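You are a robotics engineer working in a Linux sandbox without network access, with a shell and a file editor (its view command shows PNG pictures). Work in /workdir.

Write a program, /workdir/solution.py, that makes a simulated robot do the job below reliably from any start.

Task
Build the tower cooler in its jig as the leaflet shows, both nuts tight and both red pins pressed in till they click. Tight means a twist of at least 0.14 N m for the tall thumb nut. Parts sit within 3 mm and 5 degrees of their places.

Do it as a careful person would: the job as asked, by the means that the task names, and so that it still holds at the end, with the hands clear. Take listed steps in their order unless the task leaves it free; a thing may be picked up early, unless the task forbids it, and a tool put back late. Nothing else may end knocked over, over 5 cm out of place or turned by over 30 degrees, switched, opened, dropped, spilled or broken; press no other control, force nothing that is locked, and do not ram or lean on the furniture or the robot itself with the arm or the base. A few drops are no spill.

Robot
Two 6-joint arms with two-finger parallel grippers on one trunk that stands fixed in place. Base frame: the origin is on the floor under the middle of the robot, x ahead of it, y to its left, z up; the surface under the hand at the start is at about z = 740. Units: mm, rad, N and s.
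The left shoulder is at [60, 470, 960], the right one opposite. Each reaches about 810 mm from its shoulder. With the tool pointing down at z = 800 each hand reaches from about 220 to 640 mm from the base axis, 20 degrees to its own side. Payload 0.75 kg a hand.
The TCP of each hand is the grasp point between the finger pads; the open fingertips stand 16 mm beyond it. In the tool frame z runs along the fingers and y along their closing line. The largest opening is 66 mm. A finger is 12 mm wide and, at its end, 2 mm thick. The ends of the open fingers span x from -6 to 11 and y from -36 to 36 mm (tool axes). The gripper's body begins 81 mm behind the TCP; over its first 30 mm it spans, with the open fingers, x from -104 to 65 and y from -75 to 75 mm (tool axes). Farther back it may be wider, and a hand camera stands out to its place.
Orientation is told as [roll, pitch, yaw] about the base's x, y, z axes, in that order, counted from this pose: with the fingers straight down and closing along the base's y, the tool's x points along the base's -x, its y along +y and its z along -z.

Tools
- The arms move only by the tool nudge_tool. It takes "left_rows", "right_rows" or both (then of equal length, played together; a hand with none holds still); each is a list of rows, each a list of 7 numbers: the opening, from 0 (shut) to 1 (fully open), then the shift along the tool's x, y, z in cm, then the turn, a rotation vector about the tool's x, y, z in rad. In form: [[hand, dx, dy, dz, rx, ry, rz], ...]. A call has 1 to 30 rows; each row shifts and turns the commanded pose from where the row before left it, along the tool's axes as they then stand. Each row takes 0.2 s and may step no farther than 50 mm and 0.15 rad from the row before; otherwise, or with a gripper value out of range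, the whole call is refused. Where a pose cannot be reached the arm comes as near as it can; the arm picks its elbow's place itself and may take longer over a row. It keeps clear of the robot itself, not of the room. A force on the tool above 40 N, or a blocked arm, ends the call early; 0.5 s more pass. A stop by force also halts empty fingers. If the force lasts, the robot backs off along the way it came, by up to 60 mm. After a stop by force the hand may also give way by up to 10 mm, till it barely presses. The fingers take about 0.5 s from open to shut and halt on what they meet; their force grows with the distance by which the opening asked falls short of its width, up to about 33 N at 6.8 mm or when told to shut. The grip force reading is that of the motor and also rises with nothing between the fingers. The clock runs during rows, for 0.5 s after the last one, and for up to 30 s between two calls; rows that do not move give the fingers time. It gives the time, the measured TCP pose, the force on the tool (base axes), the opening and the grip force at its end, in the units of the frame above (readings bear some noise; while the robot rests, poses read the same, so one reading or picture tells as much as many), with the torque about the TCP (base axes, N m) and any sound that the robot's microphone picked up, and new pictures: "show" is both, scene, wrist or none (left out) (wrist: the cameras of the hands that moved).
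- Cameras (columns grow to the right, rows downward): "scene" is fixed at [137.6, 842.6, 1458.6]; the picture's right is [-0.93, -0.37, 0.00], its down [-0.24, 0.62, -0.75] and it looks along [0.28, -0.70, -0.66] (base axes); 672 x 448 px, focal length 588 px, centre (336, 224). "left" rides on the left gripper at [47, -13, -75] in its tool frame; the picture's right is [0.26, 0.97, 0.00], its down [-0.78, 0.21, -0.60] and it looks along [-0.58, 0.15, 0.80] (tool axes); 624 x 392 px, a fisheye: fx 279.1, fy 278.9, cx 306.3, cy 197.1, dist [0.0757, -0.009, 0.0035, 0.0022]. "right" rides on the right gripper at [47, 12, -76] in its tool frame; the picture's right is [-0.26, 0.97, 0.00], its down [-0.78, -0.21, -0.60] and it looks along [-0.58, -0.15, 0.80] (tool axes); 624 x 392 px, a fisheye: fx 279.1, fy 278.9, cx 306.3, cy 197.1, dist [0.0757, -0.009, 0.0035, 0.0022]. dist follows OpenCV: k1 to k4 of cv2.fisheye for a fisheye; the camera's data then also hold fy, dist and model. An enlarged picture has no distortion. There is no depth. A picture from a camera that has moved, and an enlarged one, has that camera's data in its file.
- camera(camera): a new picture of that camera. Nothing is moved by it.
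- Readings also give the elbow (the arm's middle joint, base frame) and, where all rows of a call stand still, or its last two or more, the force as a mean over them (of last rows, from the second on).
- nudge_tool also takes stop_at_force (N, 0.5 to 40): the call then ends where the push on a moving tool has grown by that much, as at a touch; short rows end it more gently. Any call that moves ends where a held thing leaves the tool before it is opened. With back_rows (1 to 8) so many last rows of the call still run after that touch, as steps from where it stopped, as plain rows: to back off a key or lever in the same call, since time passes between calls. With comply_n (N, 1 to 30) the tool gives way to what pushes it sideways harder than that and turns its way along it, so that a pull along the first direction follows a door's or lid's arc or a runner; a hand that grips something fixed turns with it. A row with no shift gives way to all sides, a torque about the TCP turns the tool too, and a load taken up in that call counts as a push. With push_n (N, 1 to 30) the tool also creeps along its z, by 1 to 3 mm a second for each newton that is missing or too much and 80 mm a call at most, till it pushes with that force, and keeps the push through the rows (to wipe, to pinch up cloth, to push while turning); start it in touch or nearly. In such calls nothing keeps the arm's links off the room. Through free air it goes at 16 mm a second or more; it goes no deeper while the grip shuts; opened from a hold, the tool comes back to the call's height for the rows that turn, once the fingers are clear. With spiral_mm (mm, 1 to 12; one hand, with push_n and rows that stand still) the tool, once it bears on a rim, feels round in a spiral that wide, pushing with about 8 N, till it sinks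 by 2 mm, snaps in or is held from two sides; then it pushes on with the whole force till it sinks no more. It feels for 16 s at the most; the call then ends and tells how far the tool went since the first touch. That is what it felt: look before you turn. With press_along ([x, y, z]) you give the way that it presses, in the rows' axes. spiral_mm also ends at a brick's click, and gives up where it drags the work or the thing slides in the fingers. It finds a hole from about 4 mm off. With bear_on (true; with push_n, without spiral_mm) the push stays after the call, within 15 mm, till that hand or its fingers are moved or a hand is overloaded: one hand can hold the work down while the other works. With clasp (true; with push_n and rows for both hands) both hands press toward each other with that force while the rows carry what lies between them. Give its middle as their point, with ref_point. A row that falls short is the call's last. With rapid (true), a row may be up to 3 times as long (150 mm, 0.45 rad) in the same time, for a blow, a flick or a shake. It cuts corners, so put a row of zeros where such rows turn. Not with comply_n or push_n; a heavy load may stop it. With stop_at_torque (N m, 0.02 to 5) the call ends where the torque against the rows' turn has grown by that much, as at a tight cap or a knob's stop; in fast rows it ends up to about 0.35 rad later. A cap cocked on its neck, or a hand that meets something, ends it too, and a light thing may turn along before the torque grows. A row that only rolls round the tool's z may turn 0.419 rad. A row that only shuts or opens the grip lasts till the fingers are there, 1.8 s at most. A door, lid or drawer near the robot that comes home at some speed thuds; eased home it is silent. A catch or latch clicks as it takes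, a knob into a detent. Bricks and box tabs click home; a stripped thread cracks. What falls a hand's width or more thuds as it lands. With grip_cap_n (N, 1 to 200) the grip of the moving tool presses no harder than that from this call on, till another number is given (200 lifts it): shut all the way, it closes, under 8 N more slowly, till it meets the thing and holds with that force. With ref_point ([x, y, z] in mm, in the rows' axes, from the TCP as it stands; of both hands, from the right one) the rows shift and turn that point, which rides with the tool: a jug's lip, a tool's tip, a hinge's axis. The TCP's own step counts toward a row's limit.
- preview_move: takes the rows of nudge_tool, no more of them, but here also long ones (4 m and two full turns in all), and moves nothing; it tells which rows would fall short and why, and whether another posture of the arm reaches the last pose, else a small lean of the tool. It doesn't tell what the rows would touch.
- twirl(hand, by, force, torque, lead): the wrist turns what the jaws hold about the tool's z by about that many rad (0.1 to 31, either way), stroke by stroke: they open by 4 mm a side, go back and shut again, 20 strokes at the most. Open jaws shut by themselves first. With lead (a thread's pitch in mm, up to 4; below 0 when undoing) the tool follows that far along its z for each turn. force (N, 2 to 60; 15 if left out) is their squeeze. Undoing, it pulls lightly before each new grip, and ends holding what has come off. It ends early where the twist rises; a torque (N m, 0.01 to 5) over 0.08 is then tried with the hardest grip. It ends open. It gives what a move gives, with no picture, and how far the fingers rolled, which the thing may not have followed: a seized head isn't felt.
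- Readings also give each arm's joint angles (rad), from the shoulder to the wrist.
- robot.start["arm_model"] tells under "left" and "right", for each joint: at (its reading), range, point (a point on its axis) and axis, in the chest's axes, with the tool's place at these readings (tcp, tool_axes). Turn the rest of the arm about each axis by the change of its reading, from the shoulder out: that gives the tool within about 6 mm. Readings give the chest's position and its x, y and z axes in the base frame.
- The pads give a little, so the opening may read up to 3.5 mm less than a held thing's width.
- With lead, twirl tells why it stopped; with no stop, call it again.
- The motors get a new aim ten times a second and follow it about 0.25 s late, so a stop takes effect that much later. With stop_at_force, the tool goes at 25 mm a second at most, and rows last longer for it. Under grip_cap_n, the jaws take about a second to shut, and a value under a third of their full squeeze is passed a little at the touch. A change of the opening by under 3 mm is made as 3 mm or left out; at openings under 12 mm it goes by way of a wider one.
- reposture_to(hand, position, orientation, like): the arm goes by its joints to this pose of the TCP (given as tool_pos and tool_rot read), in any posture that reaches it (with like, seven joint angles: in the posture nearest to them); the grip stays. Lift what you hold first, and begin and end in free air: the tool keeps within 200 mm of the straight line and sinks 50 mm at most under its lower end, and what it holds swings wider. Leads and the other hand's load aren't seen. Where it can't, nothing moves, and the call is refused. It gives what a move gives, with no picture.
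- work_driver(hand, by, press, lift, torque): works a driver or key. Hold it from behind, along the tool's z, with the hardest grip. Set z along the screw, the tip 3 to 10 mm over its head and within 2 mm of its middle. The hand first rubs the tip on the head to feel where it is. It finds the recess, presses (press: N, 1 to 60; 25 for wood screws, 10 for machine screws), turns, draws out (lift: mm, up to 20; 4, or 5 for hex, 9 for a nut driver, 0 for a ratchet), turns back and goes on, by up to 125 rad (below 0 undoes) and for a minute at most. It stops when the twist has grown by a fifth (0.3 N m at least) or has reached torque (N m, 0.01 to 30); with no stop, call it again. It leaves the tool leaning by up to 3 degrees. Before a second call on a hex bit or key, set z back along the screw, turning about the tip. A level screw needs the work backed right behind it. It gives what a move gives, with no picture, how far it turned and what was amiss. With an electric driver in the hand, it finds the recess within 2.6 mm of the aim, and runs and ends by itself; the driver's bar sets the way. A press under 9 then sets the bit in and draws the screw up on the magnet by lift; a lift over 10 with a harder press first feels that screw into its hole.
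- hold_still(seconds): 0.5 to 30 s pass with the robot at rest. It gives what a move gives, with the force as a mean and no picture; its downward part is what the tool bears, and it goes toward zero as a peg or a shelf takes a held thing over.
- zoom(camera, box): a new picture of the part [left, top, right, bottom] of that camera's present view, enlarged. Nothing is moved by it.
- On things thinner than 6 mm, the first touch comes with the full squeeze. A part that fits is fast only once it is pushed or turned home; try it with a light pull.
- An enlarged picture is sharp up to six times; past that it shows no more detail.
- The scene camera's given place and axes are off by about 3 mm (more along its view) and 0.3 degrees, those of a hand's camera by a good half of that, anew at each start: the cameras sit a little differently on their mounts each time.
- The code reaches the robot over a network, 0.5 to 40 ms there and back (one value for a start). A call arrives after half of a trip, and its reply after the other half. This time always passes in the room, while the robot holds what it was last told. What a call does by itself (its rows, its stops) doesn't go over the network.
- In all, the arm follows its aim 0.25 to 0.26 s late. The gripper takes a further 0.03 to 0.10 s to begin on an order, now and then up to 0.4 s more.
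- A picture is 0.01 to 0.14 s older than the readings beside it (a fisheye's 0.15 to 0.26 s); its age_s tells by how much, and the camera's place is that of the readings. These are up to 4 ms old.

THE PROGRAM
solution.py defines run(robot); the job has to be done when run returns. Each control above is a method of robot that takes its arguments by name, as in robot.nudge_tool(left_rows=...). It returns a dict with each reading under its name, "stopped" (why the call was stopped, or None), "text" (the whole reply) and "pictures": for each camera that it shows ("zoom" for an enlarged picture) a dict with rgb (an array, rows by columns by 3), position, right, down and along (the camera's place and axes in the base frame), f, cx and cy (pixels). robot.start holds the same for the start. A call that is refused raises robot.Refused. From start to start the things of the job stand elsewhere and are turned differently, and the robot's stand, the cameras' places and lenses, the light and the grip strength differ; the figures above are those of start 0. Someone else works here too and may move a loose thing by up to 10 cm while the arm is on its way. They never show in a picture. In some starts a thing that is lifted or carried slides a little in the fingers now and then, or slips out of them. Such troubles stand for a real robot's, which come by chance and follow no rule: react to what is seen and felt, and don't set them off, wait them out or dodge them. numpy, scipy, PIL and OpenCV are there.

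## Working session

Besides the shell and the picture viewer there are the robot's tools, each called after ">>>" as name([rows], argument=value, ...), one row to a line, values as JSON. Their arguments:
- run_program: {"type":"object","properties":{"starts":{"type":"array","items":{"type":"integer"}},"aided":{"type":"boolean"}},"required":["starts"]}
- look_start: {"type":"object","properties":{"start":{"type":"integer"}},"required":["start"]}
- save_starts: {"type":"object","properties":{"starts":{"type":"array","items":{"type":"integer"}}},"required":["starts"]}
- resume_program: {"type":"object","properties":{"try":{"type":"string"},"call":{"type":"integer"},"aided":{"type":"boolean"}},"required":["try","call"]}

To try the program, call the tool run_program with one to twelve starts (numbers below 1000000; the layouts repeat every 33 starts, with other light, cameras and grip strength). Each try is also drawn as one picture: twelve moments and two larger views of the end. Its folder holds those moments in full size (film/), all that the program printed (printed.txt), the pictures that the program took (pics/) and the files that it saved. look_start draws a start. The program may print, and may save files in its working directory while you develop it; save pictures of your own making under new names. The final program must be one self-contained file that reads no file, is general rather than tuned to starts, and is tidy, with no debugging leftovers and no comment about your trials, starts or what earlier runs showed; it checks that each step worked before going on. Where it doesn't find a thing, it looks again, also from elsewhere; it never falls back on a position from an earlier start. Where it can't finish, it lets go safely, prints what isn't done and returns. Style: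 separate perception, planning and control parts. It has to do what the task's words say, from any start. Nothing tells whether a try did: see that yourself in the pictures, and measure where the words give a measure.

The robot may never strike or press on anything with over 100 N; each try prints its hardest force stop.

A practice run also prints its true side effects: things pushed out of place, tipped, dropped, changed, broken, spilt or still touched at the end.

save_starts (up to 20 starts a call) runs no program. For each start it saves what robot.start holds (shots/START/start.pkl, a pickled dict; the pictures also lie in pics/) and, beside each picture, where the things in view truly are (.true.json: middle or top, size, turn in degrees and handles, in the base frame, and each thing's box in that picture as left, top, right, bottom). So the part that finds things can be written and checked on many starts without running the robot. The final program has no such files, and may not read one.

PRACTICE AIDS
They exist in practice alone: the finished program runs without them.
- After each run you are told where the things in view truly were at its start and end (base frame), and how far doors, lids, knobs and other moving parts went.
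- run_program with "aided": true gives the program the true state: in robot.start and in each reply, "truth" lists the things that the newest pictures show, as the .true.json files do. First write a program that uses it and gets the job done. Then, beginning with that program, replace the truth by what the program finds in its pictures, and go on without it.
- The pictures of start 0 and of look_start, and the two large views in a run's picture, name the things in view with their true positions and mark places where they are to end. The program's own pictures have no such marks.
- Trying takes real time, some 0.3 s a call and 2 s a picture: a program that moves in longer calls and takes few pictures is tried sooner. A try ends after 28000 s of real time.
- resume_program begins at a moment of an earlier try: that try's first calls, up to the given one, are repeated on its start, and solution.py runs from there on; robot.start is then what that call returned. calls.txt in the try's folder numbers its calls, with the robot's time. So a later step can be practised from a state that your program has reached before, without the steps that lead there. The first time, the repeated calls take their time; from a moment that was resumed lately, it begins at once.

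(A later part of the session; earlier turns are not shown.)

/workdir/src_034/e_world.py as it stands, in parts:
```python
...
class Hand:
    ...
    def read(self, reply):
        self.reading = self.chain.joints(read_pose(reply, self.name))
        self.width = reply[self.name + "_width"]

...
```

```bash
cd /workdir; cat src/b_parts.py; cat /tmp/c8.py; cat dev/t18.py
```

```text
# =====================================================================================
# The things of the job: their shapes, where they can be gripped and where they belong
# =====================================================================================

def twice(half):
    return Shape().add(half, pose()).add(half, pose(rot_z(np.pi)))


def comb(shape, slots, half_slot, half_length, y, z, bevel=(0.0, 0.0)):
    """Teeth along x, with slots between them whose mouths are bevelled."""
    sides = [-half_length, *(x + s * half_slot for x in slots for s in (-1, 1)), half_length]
    for a, b in zip(sides[::2], sides[1::2]):
        left = [(a + bevel[0], z[1]), (a, z[1] - bevel[1])] if a > -half_length and bevel[0] else [(a, z[1])]
        right = [(b, z[1] - bevel[1]), (b - bevel[0], z[1])] if b < half_length and bevel[0] else [(b, z[1])]
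        shape.prism([(a, z[0]), (b, z[0]), *right, *left], 1, *y)
    return shape


PIPE_PLACES = (-16.0, 0.0, 16.0)
RACK_PLACES = (-37.0, 0.0, 37.0)
LEG, STUD, PEG, PIPE_LENGTH = 32.0, 56.0, 17.0, 109.0
PACK_HEIGHT, JIG_FLOOR, JIG_TOP = 8.65, 6.3, 46.7


def jig_shape():
    half = Shape().prism([(66.2, JIG_FLOOR), (76.1, JIG_FLOOR), (76.1, 15.5), (69, 15.5), (66.2, 8)], 1, -16, 16)
    half.prism([(35.5, JIG_FLOOR), (42.1, JIG_FLOOR), (42.1, JIG_TOP), (37.1, JIG_TOP), (35.5, 42.3)], 0, -27, 27)
    comb(half, PIPE_PLACES, 3.25, 27, (20.5, 35.5), (JIG_FLOOR, JIG_TOP), (1.7, 2.9))
    return twice(half.box(11.6, (55, 76.7), (0, 2), open_below=True)).box(80, 55.1, (1.2, JIG_FLOOR - 0.1))


def rack_shape():
    half = comb(Shape().box(46.8, (35.6, 42), (4, 35.7)), RACK_PLACES, 4.0, 46.8, (20.5, 35.6), (4, 35.7))
    return twice(half.box(11.6, (45, 66.7), (0, 1.3), open_below=True)).box(49.8, 45, (0, 4))


def block_shape():
    half = Shape().box(11.6, (38.8, 60.5), (0, 1.3), open_below=True).ring((0, 21.4, 15.5), 3.0)
    return twice(half).box(12.5, 38.8, (0, 15.5))


def leaflet_shape():
    """The origin is the middle of the board's foot; it leans back along x."""
    board = Shape().box((0, 3), 215, (0, 380))
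    return Shape().add(board, pose(rot_y(rad(28.5)))).box((0, 200), 215, (0, 3), drawn=False)


def base_shape():
    half = Shape().box((25.3, 66), 11.6, (0, 3.5)).rod((STUD, 0, 3.5), (STUD, 0, 30), 2.75).ring((STUD, 0, 31), 2.1)
    for y in (20, -20):
        half.line((0, y, 0), (25.3, y, 0), (25.3, y, 9.2))
    block = twice(half).box(25.3, 20, (0, 9.2), drawn=False)
    return comb(block, PIPE_PLACES, 3.1, 25.3, (-20, 20), (9.2, 14.2), (1.0, 2.8))


def pipe_shape():
    bend = [(0, LEG - 11.2 * (1 - np.sin(a)), 14.2 - 11.2 * np.cos(a)) for a in np.linspace(0, np.pi / 2, 4)]
    half, path = Shape(), [(0, 0, 3), *bend, (0, LEG, 101.2)]
    for a, b in zip(path, path[1:]):
        half.rod(a, b, 2.85)
    return twice(half.rod(path[-1], (0, LEG, PIPE_LENGTH), 2.85, 0.8))


def bridge_shape():
    half = Shape().box((46, 66), 11.9, (0, 10.6)).ring((STUD, 0, 15.5), 3.55)
    return twice(half).box(66, 14.8, (10.6, 15.5)).box(20.9, 14, (15.5, 35.7))


def nut_shape():
    shape = Shape().rod((0, 0, 0), (0, 0, 20), 7).rod((0, 0, 20.5), (0, 0, 32.6), 11)
    for z, radius in ((0, 7), (0, 3.2), (20.5, 11), (32.6, 11), (33, 3.2)):
        shape.ring((0, 0, z), radius)
    return shape


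def plate_shape(height, hole):
    shape = Shape().box(25, 45, (0, height))
    for x, y in itertools.product(PIPE_PLACES, (-LEG, LEG)):
        shape.ring((x, y, height), hole)
    return shape


def cover_shape():
    half = Shape().ring((PEG, 0, 8), 2.85)
    for y in (-15, 15):
        half.rod((PEG, y, 8), (PEG, y, 13), 2.45).rod((PEG, y, 13), (PEG, y, 16), 2.45, 1.0)
    return plate_shape(8.0, 3.55).add(twice(half), pose())


def fan_shape():
    """The lip points along -x."""
    shape = Shape().box(7.4, 30, (0, 60.3)).box((-25.9, 7.4), 22.3, (60.6, 63.7)).box((0.5, 7.4), 14, (63.7, 81.5))
    for y in (-15.1, 0, 15.1):
        shape.ring((-16.5, y, 63.7), 2.9)
    return shape.ring((-7.4, 0, 30), 28.2, (1, 0, 0), 32).ring((7.4, 0, 30), 28.2, (1, 0, 0), 32)


def pin_shape():
    shape = Shape().rod((0, 0, 0), (0, 0, 2.7), 0.9, 2.35).rod((0, 0, 2.7), (0, 0, 9.5), 2.35)
    shape.rod((0, 0, 9.5), (0, 0, 20.7), 7.05).rod((0, 0, 20.7), (0, 0, 22.7), 7.05, 5.55)
    return shape.ring((0, 0, 9.5), 7.05).ring((0, 0, 22.7), 5.55)


FINGER_TIP, FULL_OPENING, POKING_OPENING = 16.0, 66.0, 4.0
CAMERA_PLACES = ((47.0, 12.5, -75.5), (47.0, -12.5, -75.5))


def finger_shape():
    """The finger on the tool's +y side, shut: solids between cross sections (z, x limits, y limits)."""
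    sections = [(FINGER_TIP, (-5.3, 5.3), (0, 2)), (-30, (-20, 17.5), (3.3, 22.3)), (-45, (-25, 28), (4.5, 24.7)),
                (-58, (-26, 25), (5.5, 25.3)), (-58.1, (-20, 20), (6, 25.3)), (-72, (-20, 20), (6.5, 25.3))]
    corners = [[(x, y, z) for x in xs for y in ys] for z, xs, ys in sections]
    return Shape().hull(corners[0] + corners[1]).hull(sum(corners[1:4], [])).hull(corners[4] + corners[5])


def palm_shape():
    """The rest of the gripper: rail, camera, bracket and wrist."""
    shape = Shape().box(20, 75, (-96, -73)).box((-27, 33), 75, (-102, -96)).box((20, 42), 18, (-92, -80))
    shape.box((41, 66), 24, (-93, -70)).box((-106, 0), 24, (-150, -98))
    return shape.rod((0, 0, -100), (0, 0, -135), 30).rod((0, 0, -135), (0, 0, -235), 42)


FINGERS = [finger_shape().done(), Shape().add(finger_shape(), np.diag([1.0, -1, 1, 1])).done()]
PALM = palm_shape().done()
FOREARM = Shape().rod((0, 0, 0), (0, 0, 300), 40).done()


def fingers_at(opening):
    return [(finger, shift(y=side * opening / 2)) for finger, side in zip(FINGERS, (1, -1))]


class Grip:
    """The tool's pose in a part's axes, the width between the pads, and how little it is liked."""

    def __init__(self, T, width, cost):
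        self.T, self.width, self.cost = T, width, cost


def grips(spot, closing, width, leans, bite=0.0, cost=0.0, down=(0, 0, -1.0)):
    """Grips that lean by these degrees about the closing line.

    The fingertips end `bite` beyond the spot; without one, their lower corners are level with it."""
    found, closing, down = [], np.array(closing, float), np.array(down, float)
    for lean in rad(np.array(leans, float)):
        z = rot_vec(closing * lean) @ down
        tip = spot + (bite * z if bite else -5.5 * abs(np.sin(lean)) * down)
        for y in (closing, -closing):
            found.append(Grip(pose(np.c_[np.cross(y, z), y, z], tip - FINGER_TIP * z), width, cost))
    return found


class Kind:
    """A sort of thing.

    `turns` counts the turns about z that leave the shape as it was; `rests` are its poses on a table,
    the usual one first."""

    def __init__(self, name, shape, count=1, turns=2, rests=(pose(),), holds=(), pitch=3.5):
        self.name, self.shape, self.count = name, shape.done(pitch), count
        self.rests = [shift(z=-carry(rest, self.shape.corners)[:, 2].min()) @ rest for rest in rests]
        self.twins = np.array([pose(rot_z(2 * np.pi * k / turns)) for k in range(turns)])
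        self.round = turns > 2
        self.foot = self.shape.cloud[self.shape.cloud[:, 2] < 12][::3]
        self.grips = [Grip(grip.T, grip.width, grip.cost + self.blindness(grip)) for grip in holds]

    def blindness(self, grip):
        """How badly the hand's camera sees the held part: its foot hidden by the fingers, or a round one end on."""
        hidden = [np.any([finger.hides(carry(inv(U), eye), carry(inv(grip.T @ U), self.foot), 1.0)
                          for finger, U in fingers_at(grip.width)], axis=0) for eye in CAMERA_PLACES]
        aside = np.arccos(abs(unit(carry(grip.T, CAMERA_PLACES[0]) - self.shape.middle)[2]))
        return 8 * np.mean(hidden) ** 2 + 12 * self.round * np.exp(-(aside / rad(32)) ** 2)

    def nearest_rest(self, W):
        """The way to rest on a table that is nearest to the pose W."""
        return max((rest @ twin for rest in self.rests for twin in self.twins), key=lambda rest: rest[2, :3] @ W[2, :3])

    def __repr__(self):
        return self.name


UPRIGHT, LYING, ON_SIDE, OVERTURNED = pose(), pose(rot_y(rad(90))), pose(rot_x(rad(90))), pose(rot_x(np.pi))
X_LINE, Y_LINE, Z_LINE = np.eye(3)
LEANS = (0, -7, 7, -14, 14, -21, 21, -28, 28, -35, 35, -42, 42)
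SIDE_LEANS = np.array([50, 62, 76, 90, 105, 120])
PLATE_GRIPS = [g for y in (0, -12, 12) for g in grips((0, y, 1.2), X_LINE, 50, LEANS, cost=abs(y) / 8)]
PLATE_GRIPS += [g for y, z in ((0, 4.2), (-14, 4.2), (14, 4.2), (-26, 2), (26, 2))
                for g in grips((0, y, z), X_LINE, 50, LEANS, cost=5 + abs(y) / 8)]

NUT_HEAD, FAN_HOLE = 22.0, shift(-16.5, 0, 60.6)

JIG = Kind("jig", jig_shape())
RACK = Kind("pipe rack", rack_shape())
BLOCK = Kind("pin block", block_shape())
LEAFLET = Kind("leaflet", leaflet_shape(), turns=1, pitch=12)
BASE = Kind("base", base_shape(), rests=(UPRIGHT, ON_SIDE), holds=[
    *(g for y in (0, -6, 6, -11, 11) for g in grips((0, y, 5.5), X_LINE, 50.6, LEANS, cost=abs(y) / 8)),
    *grips((0, 0, 2), Y_LINE, 40, LEANS, cost=1),
    *(g for side in (1, -1) for g in grips((0, -14 * side, 11), X_LINE, 50.6, side * SIDE_LEANS, 2, 3))])
PIPE = Kind("heat pipe", pipe_shape(), 3, rests=(LYING,), holds=(
    grips((0, LEG, 86), Y_LINE, 6, (*LEANS, -49, 49), bite=6)
    + [g for z in (85, 70) for g in grips((0, LEG, z), Y_LINE, 6, (-60, -52, -45, 45, 52, 60), 0.3, 4.0)]
    + [g for z in (35, 80) for side in (1, -1) for g in grips((0, LEG, z), Y_LINE, 6, side * SIDE_LEANS[1:], 1.2, 4.0)]
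    + [g for side in (1, -1) for g in grips((0, 0, 3), Z_LINE, 6, LEANS[::2], 1.2, 4.0, side * X_LINE)]))
BRIDGE = Kind("bridge", bridge_shape(), rests=(UPRIGHT, ON_SIDE, OVERTURNED), holds=[
    *(g for z in (22, 27) for g in grips((0, 0, z), X_LINE, 42, LEANS, cost=(z - 22) / 8)),
    *(g for side in (1, -1) for g in grips((0, 0, 28.5), X_LINE, 42, side * SIDE_LEANS[:4], 4, 2)),
    *grips((0, 0, 22), Y_LINE, 28, LEANS, cost=1), *grips((STUD, 0, 4), X_LINE, 20, range(120, 241, 15), 2, 5)])
NUT = Kind("thumb nut", nut_shape(), 2, 24, (LYING, UPRIGHT, OVERTURNED, pose(rot_y(rad(79)))), holds=(
    grips((0, 0, 26.5), Y_LINE, NUT_HEAD, range(0, 136, 5), bite=5)
    + grips((0, 0, 30), Y_LINE, NUT_HEAD, range(10, 35, 3), 3.5, 1.0)
    + grips((0, 0, 16.5), Z_LINE, 33, [0], 4, 1.0, X_LINE) + grips((0, 0, 9), Y_LINE, 14, (75, 90, 105), 4, 3.0)))
COPPER_PACK = Kind("copper pack", plate_shape(8.4, 3.35), 2, holds=PLATE_GRIPS)
ALUMINIUM_PACK = Kind("aluminium pack", plate_shape(8.4, 3.35), 5, holds=PLATE_GRIPS)
COVER = Kind("cover", cover_shape(), holds=PLATE_GRIPS)
FAN = Kind("fan", fan_shape(), 2, 1, (UPRIGHT, LYING, pose(rot_y(rad(-73))), ON_SIDE, inv(ON_SIDE)), (
    grips((4, 0, 66.5), X_LINE, 7, LEANS) + grips((4, 0, 68.5), Y_LINE, 28, LEANS, cost=1)
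    + grips((4, 0, 73), Y_LINE, 28, (-60, -50, 50, 60), 0.3, 3) + grips((4, 0, 75), Y_LINE, 28, (73, 85), 3, 3)
    + [g for side in (1, -1) for g in grips((4, -6 * side, 74), X_LINE, 7, side * SIDE_LEANS[:2], 3, 3)]
    + [g for side in (1, -1) for g in grips((0, -24 * side, 30), X_LINE, 15, side * SIDE_LEANS[2:], 4, 3)]
    + grips((-18, 0, 62.1), Z_LINE, 3.2, LEANS[:9], 3, 4, X_LINE)
    + grips((0, 0, 30), Y_LINE, 60, (*-SIDE_LEANS, *SIDE_LEANS[:3]), 3, 6)))
PIN = Kind("red pin", pin_shape(), 2, 24, (LYING, OVERTURNED), pitch=2.5,
           holds=grips((0, 0, 16), Y_LINE, 14, range(0, 136, 5), bite=2.5))
FIXTURES = (JIG, RACK, BLOCK, LEAFLET)
PACKS = (COPPER_PACK, ALUMINIUM_PACK)
PLATES = (*PACKS, COVER)
PARTS = (BASE, PIPE, BRIDGE, NUT, *PLATES, FAN, PIN)


class Seat:
    """Where a part is brought to in the jig (T), and where it ends (home).

    It first meets its `guide` `entry` above T, and may be let go `short` above T, to slide down. A nut
    or pin then has `travel` to go. A fan comes from `aside`, with its foot tilted away from the fins."""

    def __init__(self, kind, guide, x, z, entry, short=0.0, travel=0.0, yaw=0.0, aside=0.0):
        self.kind, self.guide, self.entry = kind, guide, entry
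        self.short, self.travel, self.aside = short, travel, aside
        self.home = pose(rot_z(yaw), (x, 0, z))
        self.T = shift(z=travel) @ self.home
        if kind is FAN:
            self.T = self.home @ FAN_HOLE @ pose(rot_y(rad(-1.3))) @ inv(FAN_HOLE)
        self.mouth = (self.T @ FAN_HOLE if kind is FAN else self.T)[:3, 3] + entry * UP

    def covers(self, other):
        """Whether this part locks the other one, which till then only stands or hangs in its place."""
        same_side = self.home[0, 3] * other.home[0, 3] > 0
        return self.kind is BRIDGE and other.kind is PIPE or self.kind is PIN and other.kind is FAN and same_side


def leaflet_steps():
    """The seats in the leaflet's order."""
    base, pipes, bridge, packs = 7.4, 16.6, 12.0, 47.5
    tips, cover = pipes + PIPE_LENGTH, packs + 7 * PACK_HEIGHT
    plates = [COPPER_PACK] * 2 + [ALUMINIUM_PACK] * 5 + [COVER]
    return [Seat(BASE, None, 0, base, JIG_TOP - base, 6),
            *(Seat(PIPE, None, x, pipes, JIG_TOP - pipes, 6) for x in PIPE_PLACES[::-1]),
            Seat(BRIDGE, BASE, 0, bridge, 26.5, 14),
            *(Seat(NUT, BASE, x, bridge + 15, 5.5, travel=6.3) for x in (-STUD, STUD)),
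            *(Seat(kind, PIPE, 0, z, tips - z, min(20, cover - z))
              for kind, z in zip(plates, packs + PACK_HEIGHT * np.arange(8))),
            *(Seat(FAN, COVER, side * (PEG - FAN_HOLE[0, 3]), cover + 8 - FAN_HOLE[2, 3], 8, yaw=yaw, aside=side * 5)
              for side, yaw in ((1, 0), (-1, np.pi))),
            *(Seat(PIN, COVER, side * PEG, cover + 1.6, 6.5, travel=3) for side in (1, -1))]
import glob,re,sys,numpy as np
rows=[]
num=lambda a:[float(x) for x in re.findall(r'-?\d+\.?\d*',a)]
for f in sorted(glob.glob('/workdir/runs/03[0145]*/log.txt')):
    L=open(f).read().split('\n')
    for i,l in enumerate(L):
        if '] poke' in l:
            side=1 if 'right' in l else -1; lean=float(l.split()[-1]); E=[]; P=[]; snap=None; fit=None
            u=np.array([.66,.75*side]); v=np.array([-u[1],u[0]])
            for m in L[i+1:]:
                if 'pick fit' in m: kind=m.split('pick fit')[1][1:4]; fit=num(m.split('pick fit')[1])
                if 'eased' in m: E.append(num(m.split('eased')[1]))
                if 'pushed' in m: P.append(num(m.split('pushed')[1]))
                if 'snap' in m: snap=len(P)
                if 'TROUBLE' in m or 'seated fit' in m: break
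            if kind!='red' or not E: continue
            e=np.array(E[-1]); 
            rows.append((lean,snap is None,'%s %s lean %2.0f fit %.2f eased r%5.1f t%5.1f z%5.1f F%4.1f n%d'%(f.split('/')[-2][:3]+f.split('start')[1][:-8].rjust(4),'RL'[side<0],lean,fit[0],e[:2]@u,e[:2]@v,e[2],e[3],len(E)),' '.join('(%.1f,%.1f,%.1f)%.0f'%(np.array(p[1:3])@u,np.array(p[1:3])@v,p[3],p[6]) for p in P[:3]),'snap',snap))
for r in sorted(rows): print(*r[2:])
"""t18.py run:start:ck ... : dry run of make_way and of all fetches, with ideal moves"""
import sys
exec(open('/workdir/dev/lib.py').read())
class H:
    def __init__(s,job): s.job=job; s.w=job.world; s.log=[]
    def pick(s,arm,thing,grip): s.p=thing.middle()
    def lay_down(s,arm,thing,poses):
        W=poses[0]; rack=s.w.all(RACK)[0]; s.log.append('r')
        s.w.put(thing,*((inv(rack.T)@W,PIPE_IN_SLOT,rack) if thing.kind is PIPE and W[2,2]>.9 else (W,on_table(W,1,1))))
    def drag(s,thing,hand,T,pull):
        s.log.append('g(%s %d,%d by %d,%d)'%(thing.kind.name[:3],*thing.middle()[:2],*pull[:2])); W=shift(*pull*.9)@thing.T; s.w.put(thing,W,on_table(W,1,1))
def dry(job,first=True):
    w=job.world; job.handler=h=H(job); job.scout.call=lambda hand:None; job.scout.seek=lambda *a:True
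    for hand in w.hands: hand.shunned=[]
    t0=time.process_time()
    try:
        if first: job.make_way(); h.log.append('|')
        for seat in job.to_do:
            _,thing=job.fetch(seat); h.log.append('.'); job.tower.enter(seat,thing,seat.T); job.tower.settle(seat)
    except (Stuck,Mishap) as e: h.log.append('STUCK '+str(e)+str([t.middle().round() for t in job.loose(seat.kind)]))
    return ''.join(h.log)+' %.0fs'%(time.process_time()-t0)
if __name__=='__main__':
  for a in sys.argv[1:]:
    r,s,ck=a.split(':'); job=load_ck(f'/workdir/runs/{r}_start{s}/ck_{int(ck):02d}.pkl')
    print(a,dry(job,ck=='0'),flush=True)
```

```bash
cd /workdir; python3 /tmp/c8.py | cut -c1-170 | tail -45; cat /tmp/c6.py; cat dev/ed.py
```

```text
030  15 R lean 12 fit 0.77 eased r  0.9 t  0.3 z  1.6 F12.6 n6 (-1.5,0.2,14.1)8 (-2.2,-0.2,13.2)12 snap 1
031  35 R lean 12 fit 0.73 eased r  0.6 t -0.7 z  1.9 F 7.2 n6 (0.4,-1.3,15.3)14 (-0.5,-1.5,14.6)17 (-1.4,-1.5,12.2)13 snap 2
031  44 R lean 12 fit 0.79 eased r  1.2 t -1.3 z  5.1 F 6.9 n7 (0.2,-1.4,16.7)6 (-0.5,-1.6,15.9)10 (-1.7,-1.8,13.4)13 snap 2
031  51 L lean 12 fit 0.73 eased r  1.9 t  0.1 z  4.6 F10.0 n7 (2.0,-0.1,16.4)12 (-1.2,-0.1,13.3)8 (-2.0,0.4,11.8)18 snap 2
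034  68 R lean 12 fit 0.78 eased r  1.0 t -0.9 z  3.1 F 8.6 n6 (-0.8,-0.9,17.7)6 (-1.2,-1.1,17.1)13 (-1.3,-1.0,16.7)18 snap 3
034  73 R lean 12 fit 0.74 eased r  1.7 t  0.6 z  2.9 F10.8 n6 (0.4,-0.0,18.0)7 (-0.4,0.2,17.1)11 (-1.5,0.1,14.4)12 snap 3
035  99 L lean 12 fit 0.79 eased r  2.0 t -1.3 z  0.6 F10.2 n6 (0.3,-0.9,15.6)6 (-0.7,-0.7,14.8)10 (-1.2,-0.4,14.5)15 snap 3
035 106 R lean 12 fit 0.77 eased r  0.7 t -0.6 z  1.9 F 8.7 n6 (-0.0,-0.9,14.7)11 snap 0
035 111 R lean 12 fit 0.74 eased r  0.9 t  1.4 z  3.8 F11.4 n7 (0.3,1.5,15.4)9 (-1.6,1.5,14.5)10 (-2.2,1.3,12.1)13 snap 2
035 118 R lean 12 fit 0.81 eased r  0.8 t -0.3 z  2.5 F 5.3 n6 (1.1,-1.2,17.4)11 (-1.5,-1.2,13.7)10 snap 1
030  13 R lean 16 fit 0.84 eased r  1.4 t  0.3 z  1.9 F10.8 n6 (-1.4,0.5,15.6)6 (-3.0,0.6,13.7)10 (-3.8,0.8,12.7)17 snap 2
030  19 R lean 16 fit 0.87 eased r  0.5 t -0.6 z  1.3 F 4.0 n5 (0.3,-2.5,19.1)12 (-1.9,-3.0,18.1)11 (-3.4,-3.7,15.6)13 snap 4
031  38 R lean 16 fit 0.85 eased r  1.2 t  0.4 z  2.6 F 6.4 n6 (-1.4,1.2,15.4)9 (-2.2,1.7,13.8)10 snap 1
031  39 R lean 16 fit 0.81 eased r  0.5 t  0.2 z  1.0 F 9.1 n6 (-2.6,1.0,13.7)11 (-3.3,1.3,12.9)12 (-3.8,1.1,11.9)18 snap 2
031  43 R lean 16 fit 0.81 eased r -0.3 t -0.1 z -3.0 F 4.5 n5 (-0.9,1.0,14.8)14 (-2.3,1.0,13.1)9 (-4.3,1.6,10.9)13 snap 2
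034  71 R lean 16 fit 0.82 eased r  3.1 t  0.9 z  7.2 F12.2 n8 (-1.3,0.8,15.8)6 (-3.2,0.1,12.6)11 snap 1
034  81 R lean 16 fit 0.86 eased r  1.5 t  1.6 z  2.4 F 4.9 n6 (-0.3,1.5,17.3)7 (-2.0,0.4,16.1)16 (-3.2,0.4,15.0)12 snap 6
035 112 L lean 16 fit 0.72 eased r  0.9 t  0.1 z  1.8 F 6.4 n6 (-0.3,0.8,16.9)8 (-3.8,0.4,15.1)9 (-3.6,0.4,14.4)19 snap 5
030  13 R lean 20 fit 0.40 eased r  1.4 t  0.6 z  3.6 F 6.1 n7 (-1.8,0.5,13.4)10 snap 0
031  38 R lean 20 fit 0.81 eased r  0.8 t  0.4 z  3.6 F 6.8 n7 (-2.3,0.9,14.2)8 snap 0
034  71 R lean 20 fit 0.84 eased r  0.6 t  0.4 z  0.7 F 5.6 n6 (-1.9,-0.0,14.4)11 snap 0
035 112 R lean 20 fit 0.39 eased r  2.1 t  0.4 z  6.0 F 6.8 n8 (-0.5,0.6,14.9)8 snap 0
030  13 R lean 20 fit 0.86 eased r  0.8 t -0.4 z  3.3 F 8.5 n6 (-3.8,-0.3,17.7)5 (-4.8,-0.6,16.8)8 (-5.6,-0.6,15.3)15 snap None
031  38 R lean 20 fit 0.85 eased r  0.9 t  0.6 z  2.6 F 6.4 n6 (-0.8,1.4,17.7)11 (-4.2,1.5,16.1)9 (-4.2,1.6,15.5)12 snap None
034  71 R lean 20 fit 0.85 eased r  1.4 t -1.9 z  2.6 F 8.7 n6 (-1.7,-0.6,17.1)11 (-4.4,-0.4,15.5)11 (-4.7,-0.8,14.5)13 snap None
035 112 R lean 20 fit 0.82 eased r  3.2 t -0.7 z  5.3 F 5.4 n7 (-0.9,-0.1,16.7)8 (-1.3,0.1,16.4)11 (-3.2,0.1,14.4)14 snap None
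031  39 R lean 24 fit 0.85 eased r  0.4 t  0.1 z  0.2 F 8.6 n6 (-3.4,0.6,13.8)8 snap 0
031  43 L lean 24 fit 0.77 eased r  0.4 t -0.5 z -0.1 F 3.6 n5 (-2.7,-0.3,17.8)9 (-5.3,-0.4,13.9)10 snap 1
031  49 R lean 24 fit 0.87 eased r  2.4 t  0.4 z  7.1 F 7.5 n8 (-4.8,0.8,14.2)6 snap 0
034  82 R lean 24 fit 0.88 eased r  2.3 t -0.3 z  8.6 F 8.0 n8 (-4.0,-0.0,15.6)9 (-5.4,0.5,12.8)10 (-6.2,1.0,12.3)16 snap 2
035 105 R lean 24 fit 0.45 eased r  1.5 t -0.5 z  3.9 F 6.1 n7 (-2.5,-0.4,15.0)8 snap 0
035 115 L lean 24 fit 0.32 eased r  0.5 t  0.3 z  2.3 F 7.5 n7  snap 0
031  39 R lean 24 fit 0.87 eased r  1.0 t  0.4 z  2.7 F 5.6 n6 (-3.4,1.1,16.6)9 (-5.5,0.9,14.3)14 (-6.7,0.9,13.1)19 snap None
031  43 L lean 24 fit 0.78 eased r  0.9 t -0.4 z  4.3 F 4.2 n6 (-3.5,-0.9,18.3)8 (-5.0,-0.8,17.2)10 (-7.0,-0.5,15.4)16 snap None
031  49 R lean 24 fit 0.86 eased r  2.0 t  0.1 z  7.9 F 5.9 n8 (-4.0,0.2,15.8)5 (-4.1,0.3,15.5)10 (-6.3,1.6,13.0)14 snap None
035 105 R lean 24 fit 0.85 eased r  1.1 t -0.3 z  0.6 F 6.4 n5 (-4.1,0.0,15.5)10 (-5.0,0.1,15.2)11 (-6.0,-0.0,14.3)18 snap None
035 115 L lean 24 fit 0.77 eased r  0.5 t -1.3 z -0.0 F 5.7 n5 (-3.6,-1.3,17.1)13 (-5.0,-1.2,15.7)10 (-6.5,-1.4,13.3)19 snap None
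031  49 R lean 28 fit 0.89 eased r  1.2 t -0.3 z  1.8 F 4.7 n6 (-3.4,0.7,15.7)10 (-4.9,0.6,13.8)14 (-6.9,0.3,12.4)17 snap None
031  49 R lean 32 fit 0.89 eased r  0.6 t  0.6 z  0.8 F 5.1 n6 (-6.3,-0.4,12.9)10 snap 0
034  82 R lean 32 fit 0.88 eased r  0.9 t  0.7 z  4.2 F 4.7 n7 (-5.7,0.9,14.7)7 snap 0
035 115 R lean 32 fit 0.29 eased r  0.4 t  0.2 z  1.6 F 6.4 n7 (-5.9,0.7,11.2)9 snap 0
031  49 R lean 32 fit 0.90 eased r  2.1 t  0.1 z  6.1 F 4.9 n7 (-5.8,0.4,17.3)7 (-6.8,0.3,16.3)10 (-9.4,0.8,14.5)13 snap None
034  82 R lean 32 fit 0.88 eased r  1.6 t -0.8 z  5.1 F 5.4 n7 (-5.7,-0.5,15.4)9 (-6.8,-0.2,14.4)10 (-9.1,-0.2,11.9)16 snap None
034  82 R lean 32 fit 0.90 eased r  0.6 t  1.4 z  2.6 F 4.1 n6 (-5.6,1.3,16.1)9 (-8.0,1.0,14.8)10 (-8.8,1.1,13.7)15 snap None
035 115 R lean 32 fit 0.87 eased r  2.9 t  0.8 z  8.8 F 7.2 n8 (-5.5,0.5,15.6)9 (-6.6,0.2,15.2)9 (-8.4,0.6,14.1)14 snap None
import glob,re,sys,numpy as np
for f in sorted(glob.glob('/workdir/runs/03[45]*/log.txt')):
    L=open(f).read().split('\n'); on=False
    for l in L:
        if 'MOVE fan' in l and 'direct' in l: on=True; out=[f.split('/')[-2][:3]+f.split('start')[1][:-8].rjust(4),l.split(']')[0][1:].split()[0],l.split(']')[2].split()[0][0],'lean',l.split()[-1]]; w=None; seq=[]; fit=[]
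        elif on:
            if 'gripped' in l: w=l.split()[3]
            elif w and 'load fit' in l: fit.append(l.split('load fit')[1].split()[0])
            elif w and 'eased' in l: seq.append('%.0f'%float(l.split()[-1]))
            elif w and '  at ' in l: z=float(l.split('at')[1].split(']')[0].split()[-1]); seq[-1]=seq[-1].split('@')[0]+'@%.0f'%z
            elif 'rubbed' in l: seq.append('R')
            elif 'seated fit' in l or 'TROUBLE' in l:
                print(*out,w,*fit[:2],'|',*seq,'|',l.split(']',1)[1][:60]); on=False
def _p(path):
    return '/workdir/src/'+path+('' if path.endswith('.py') else '.py')
def sub(path, old, new):
    p=_p(path); s=open(p).read()
    assert s.count(old)==1,(s.count(old),old[:70]); open(p,'w').write(s.replace(old,new))
def cut(path, start, end, new):
    """Replace from `start` up to (not including) `end`; end=None means to the end of the file."""
    p=_p(path); s=open(p).read()
    assert s.count(start)==1,(s.count(start),start); a=s.index(start); b=len(s) if end is None else s.index(end,a+1)
    open(p,'w').write(s[:a]+new+s[b:])
```

```bash
cd /workdir; cat > /tmp/c9.py <<'E'
import glob,re,numpy as np
num=lambda a:[float(x) for x in re.findall(r'-?\d+\.?\d*',a)]
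rows=[]
for f in sorted(glob.glob('/workdir/runs/03[45]*/log.txt')):
    L=open(f).read().split('\n'); E=[]; first=True; kind=None
    for i,l in enumerate(L):
        if 'MOVE' in l: kind=l.split('MOVE')[1][:8]
        if 'load fit' in l: first=True; E=[]
        if 'eased' in l: E.append(num(l.split('eased')[1]))
        if '  at ' in l and first and len(E)==2:
            first=False; rows.append((E[-1][2],E[-1][3],E[-2][2],E[-2][3],kind,f.split('/')[-2],i))
print(len(rows))
for r in sorted(rows)[-14:]: print(r)
print()
for r in sorted(rows,key=lambda r:r[1])[-10:]: print(r)
E
python3 /tmp/c9.py
```

```text
476
(2.08, 1.2, -0.09, -1.3, ' heat pi', '035_start111', 81)
(2.11, 1.4, 0.81, 1.6, ' alumini', '035_start99', 817)
(2.79, 1.3, 0.93, 0.9, ' heat pi', '035_start112', 127)
(2.82, 1.6, 0.75, 1.9, ' red pin', '035_start115', 1422)
(3.09, -1.1, 3.91, 0.8, ' thumb n', '035_start106', 367)
(3.33, 0.5, 2.74, 0.3, ' red pin', '035_start113', 1045)
(3.39, 0.6, 5.68, 1.2, ' copper ', '035_start112', 708)
(4.34, 1.2, 2.07, 1.7, ' red pin', '035_start115', 1402)
(4.54, 12.8, 3.13, -0.9, ' fan [24', '034_start69', 934)
(5.04, 1.6, 2.94, 0.6, ' alumini', '034_start71', 863)
(7.13, -0.9, 18.98, -1.2, ' bridge ', '035_start99', 311)
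(11.55, 15.7, 8.87, 14.3, ' fan [24', '035_start102', 934)
(18.99, 31.6, 16.27, 25.1, ' fan [ 6', '035_start100', 975)
(24.01, -1.3, 20.79, -0.2, ' base [ ', '035_start99', 57)

(0.06, 2.4, -0.82, 1.3, ' thumb n', '034_start68', 243)
(0.02, 2.5, -1.45, -0.6, ' heat pi', '034_start81', 232)
(-0.04, 2.6, 2.33, -0.9, ' fan [24', '034_start69', 910)
(-2.05, 2.6, -0.52, -0.7, ' cover [', '034_start70', 890)
(0.76, 2.9, -2.29, -0.1, ' alumini', '035_start112', 808)
(-5.43, 6.4, -8.12, 3.6, ' fan [ 3', '035_start99', 1039)
(-5.64, 7.0, -4.57, 0.4, ' copper ', '034_start81', 735)
(4.54, 12.8, 3.13, -0.9, ' fan [24', '034_start69', 934)
(11.55, 15.7, 8.87, 14.3, ' fan [24', '035_start102', 934)
(18.99, 31.6, 16.27, 25.1, ' fan [ 6', '035_start100', 975)
```

```bash
cd /workdir; sed -n 296,335p runs/035_start99/log.txt | cut -c1-190; echo; sed -n 44,66p runs/035_start99/log.txt | cut -c1-190
```

```text
[268 338]   at [-0.86 -0.56 22.73] [-0.22  0.19  0.17] [-3.4 -4.1  1. ] 43.5
[269 338]   eased [-0.47 -0.41 -1.66] -0.1
[269 338]   at [-0.76 -0.61 16.3 ] [-0.29  0.39  0.24] [-4.1 -4.7 -0.1] 43.5
[270 339]   eased [1.38 1.06 2.71] 2.4
[270 339]   at [ 1.52  1.18 16.42] [ 0.15 -0.18 -0.2 ] [0.3 0.  2.4] 43.5
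[271 340]   eased [1.47 1.15 6.82] 5.8
[271 340]   at [ 1.52  1.31 16.12] [ 0.2  -0.03 -0.29] [-4.8 -6.4  5.8] 43.5
[272 343] rubbed 2.5
[272 343]   at [-0.66 -0.51  8.48] [-0.49  0.04  0.06] [-5.7 -2.4 -1.3] 43.5
[275 346]   eased [ -1.03  -3.13 -23.75] -6.2
[276 347]   eased [ -0.64  -2.21 -14.09] -4.1
[277 347] load fit 0.68 500 [-0.7 -0.  -0.3 -0.4  5.2  0.2]
[277 347] jig fit 0.6 424 [461.15  45.86 740.05]
[277 347]   guide 0.71 249 [-0.14  0.22  0.  ]
[278 348]   eased [ 2.48  1.38 18.98] -1.2
[279 349]   eased [ 0.97 -0.53  7.13] -0.9
[279 349]   at [ 1.52 -0.37 38.67] [ 0.2  -0.78 -0.09] [-5.9 -6.6 -0.9] 43.5
[280 350]   eased [ 0.76 -0.64  6.24] 0.1
[280 350]   at [ 1.17 -0.53 36.76] [ 0.14 -0.58 -0.1 ] [-3.6 -4.3  0.1] 43.5
[281 350]   eased [0.32 0.18 4.92] 0.3
[281 350]   at [ 0.62  0.39 34.67] [ 0.3  -0.41 -0.19] [-1.9 -2.6  0.3] 43.5
[282 351]   eased [-1.16  0.85  2.42] 0.0
[282 351]   at [-1.26  1.04 27.65] [0.28 0.07 0.33] [-5.5 -6.1  0. ] 43.5
[283 352]   eased [-0.07  2.16  5.62] 2.9
[283 352]   at [-0.04  2.44 26.37] [ 0.41 -0.12  0.34] [-7.  -7.9  2.9] 43.5
[284 355] rubbed 3
[284 355]   at [-0.94 -1.43 18.95] [-0.83  0.48  0.11] [-4.8 -4.5 -1.3] 43.5
[285 356]   eased [0.98 1.08 3.7 ] 0.0
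[285 356]   at [ 1.03  1.26 14.23] [ 0.26 -0.15  0.36] [ 2.2 -0.2  0. ] 43.5
[286 356]   eased [1.32 0.91 3.41] 0.7
[286 356]   at [ 1.47  1.15 10.95] [ 0.33 -0.25  0.1 ] [1.3 0.5 0.7] 43.5
[286 356]   at [ 1.47  1.15 10.95] [ 0.33 -0.25  0.1 ] [1.3 0.5 0.7] 43.5
[289 359] jig fit 0.7 500 [461.16  45.83 740.05]
[289 359] seated fit 0.67 492 [ 0.3  0.7 -0.  -0.7  0.1 -0.1]
[290 359] CHECKPOINT 5 call 290 cpu 58 wall 622
[290 359] MOVE thumb nut [407.26 -56.38 751.  ] left direct 4.4 lean 45.0 45.0
[294 373] blob [296. 343.] 452 thumb nut 0.58 0.58 [418. -60.]
[294 373] second opinion 0.57 (0.58, np.float64(0.0), 0)
[294 373] pick fit thumb nut 0.57 388 [ 0.  -1.   2.9  0.1  0.  -0. ]
[296 375]   eased [ 0.32  0.58 -0.88] 3.0

[61 132]   eased [ 0.5   0.22 -0.25] 1.6
[62 132]   eased [1.06 1.43 0.58] 3.7
[63 133]   eased [1.36 1.62 0.58] 3.9
[64 134]   eased [1.67 2.25 0.69] 0.5
[65 135]   eased [2.   2.21 0.5 ] 2.5
[66 136] gripped 51.8 28.9 [-2.2  1.9  0.7 -0.4 -0.7 -0.4]
[69 141] load fit 0.73 500 [-2.2  0.4 -0.1 -0.1  7.5 -0.2]
[69 141] jig fit 0.67 500 [460.93  45.52 739.97]
[71 143]   eased [ 0.88  0.18 14.2 ] 0.2
[72 144]   eased [ 5.69  5.39 40.94] -0.8
[73 144] load fit 0.75 500 [ 0.  -0.  -0.  -0.   0.2  0.1]
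[73 144] jig fit 0.24 500 [460.93  45.52 739.97]
[74 145]   eased [ 2.5   2.16 20.79] -0.2
[75 145]   eased [ 2.31  1.95 24.01] -1.3
[75 145]   at [ 2.89  2.51 68.17] [ 1.21 -1.37  0.12] [-6.7 -7.8 -1.3] 51.8
[76 146]   eased [ 2.63  1.44 13.45] -1.7
[76 146]   at [ 3.09  1.86 56.64] [ 0.91 -1.14 -0.08] [-0.3 -1.6 -1.7] 51.8
[77 147]   eased [ 2.6   3.06 25.09] -0.4
[77 147]   at [ 3.26  3.73 67.42] [ 1.45 -1.5   0.39] [-8.6 -9.3 -0.4] 51.8
[78 147]   eased [0.35 1.35 7.69] -0.2
[78 147]   at [ 0.6   1.67 49.3 ] [ 0.72 -0.69 -0.23] [-0.6 -2.1 -0.2] 51.8
[79 148]   eased [-0.43  1.34  9.28] -1.8
[79 148]   at [-0.24  1.64 50.09] [ 0.7  -0.47  0.02] [-8.4 -9.6 -1.8] 51.8
```

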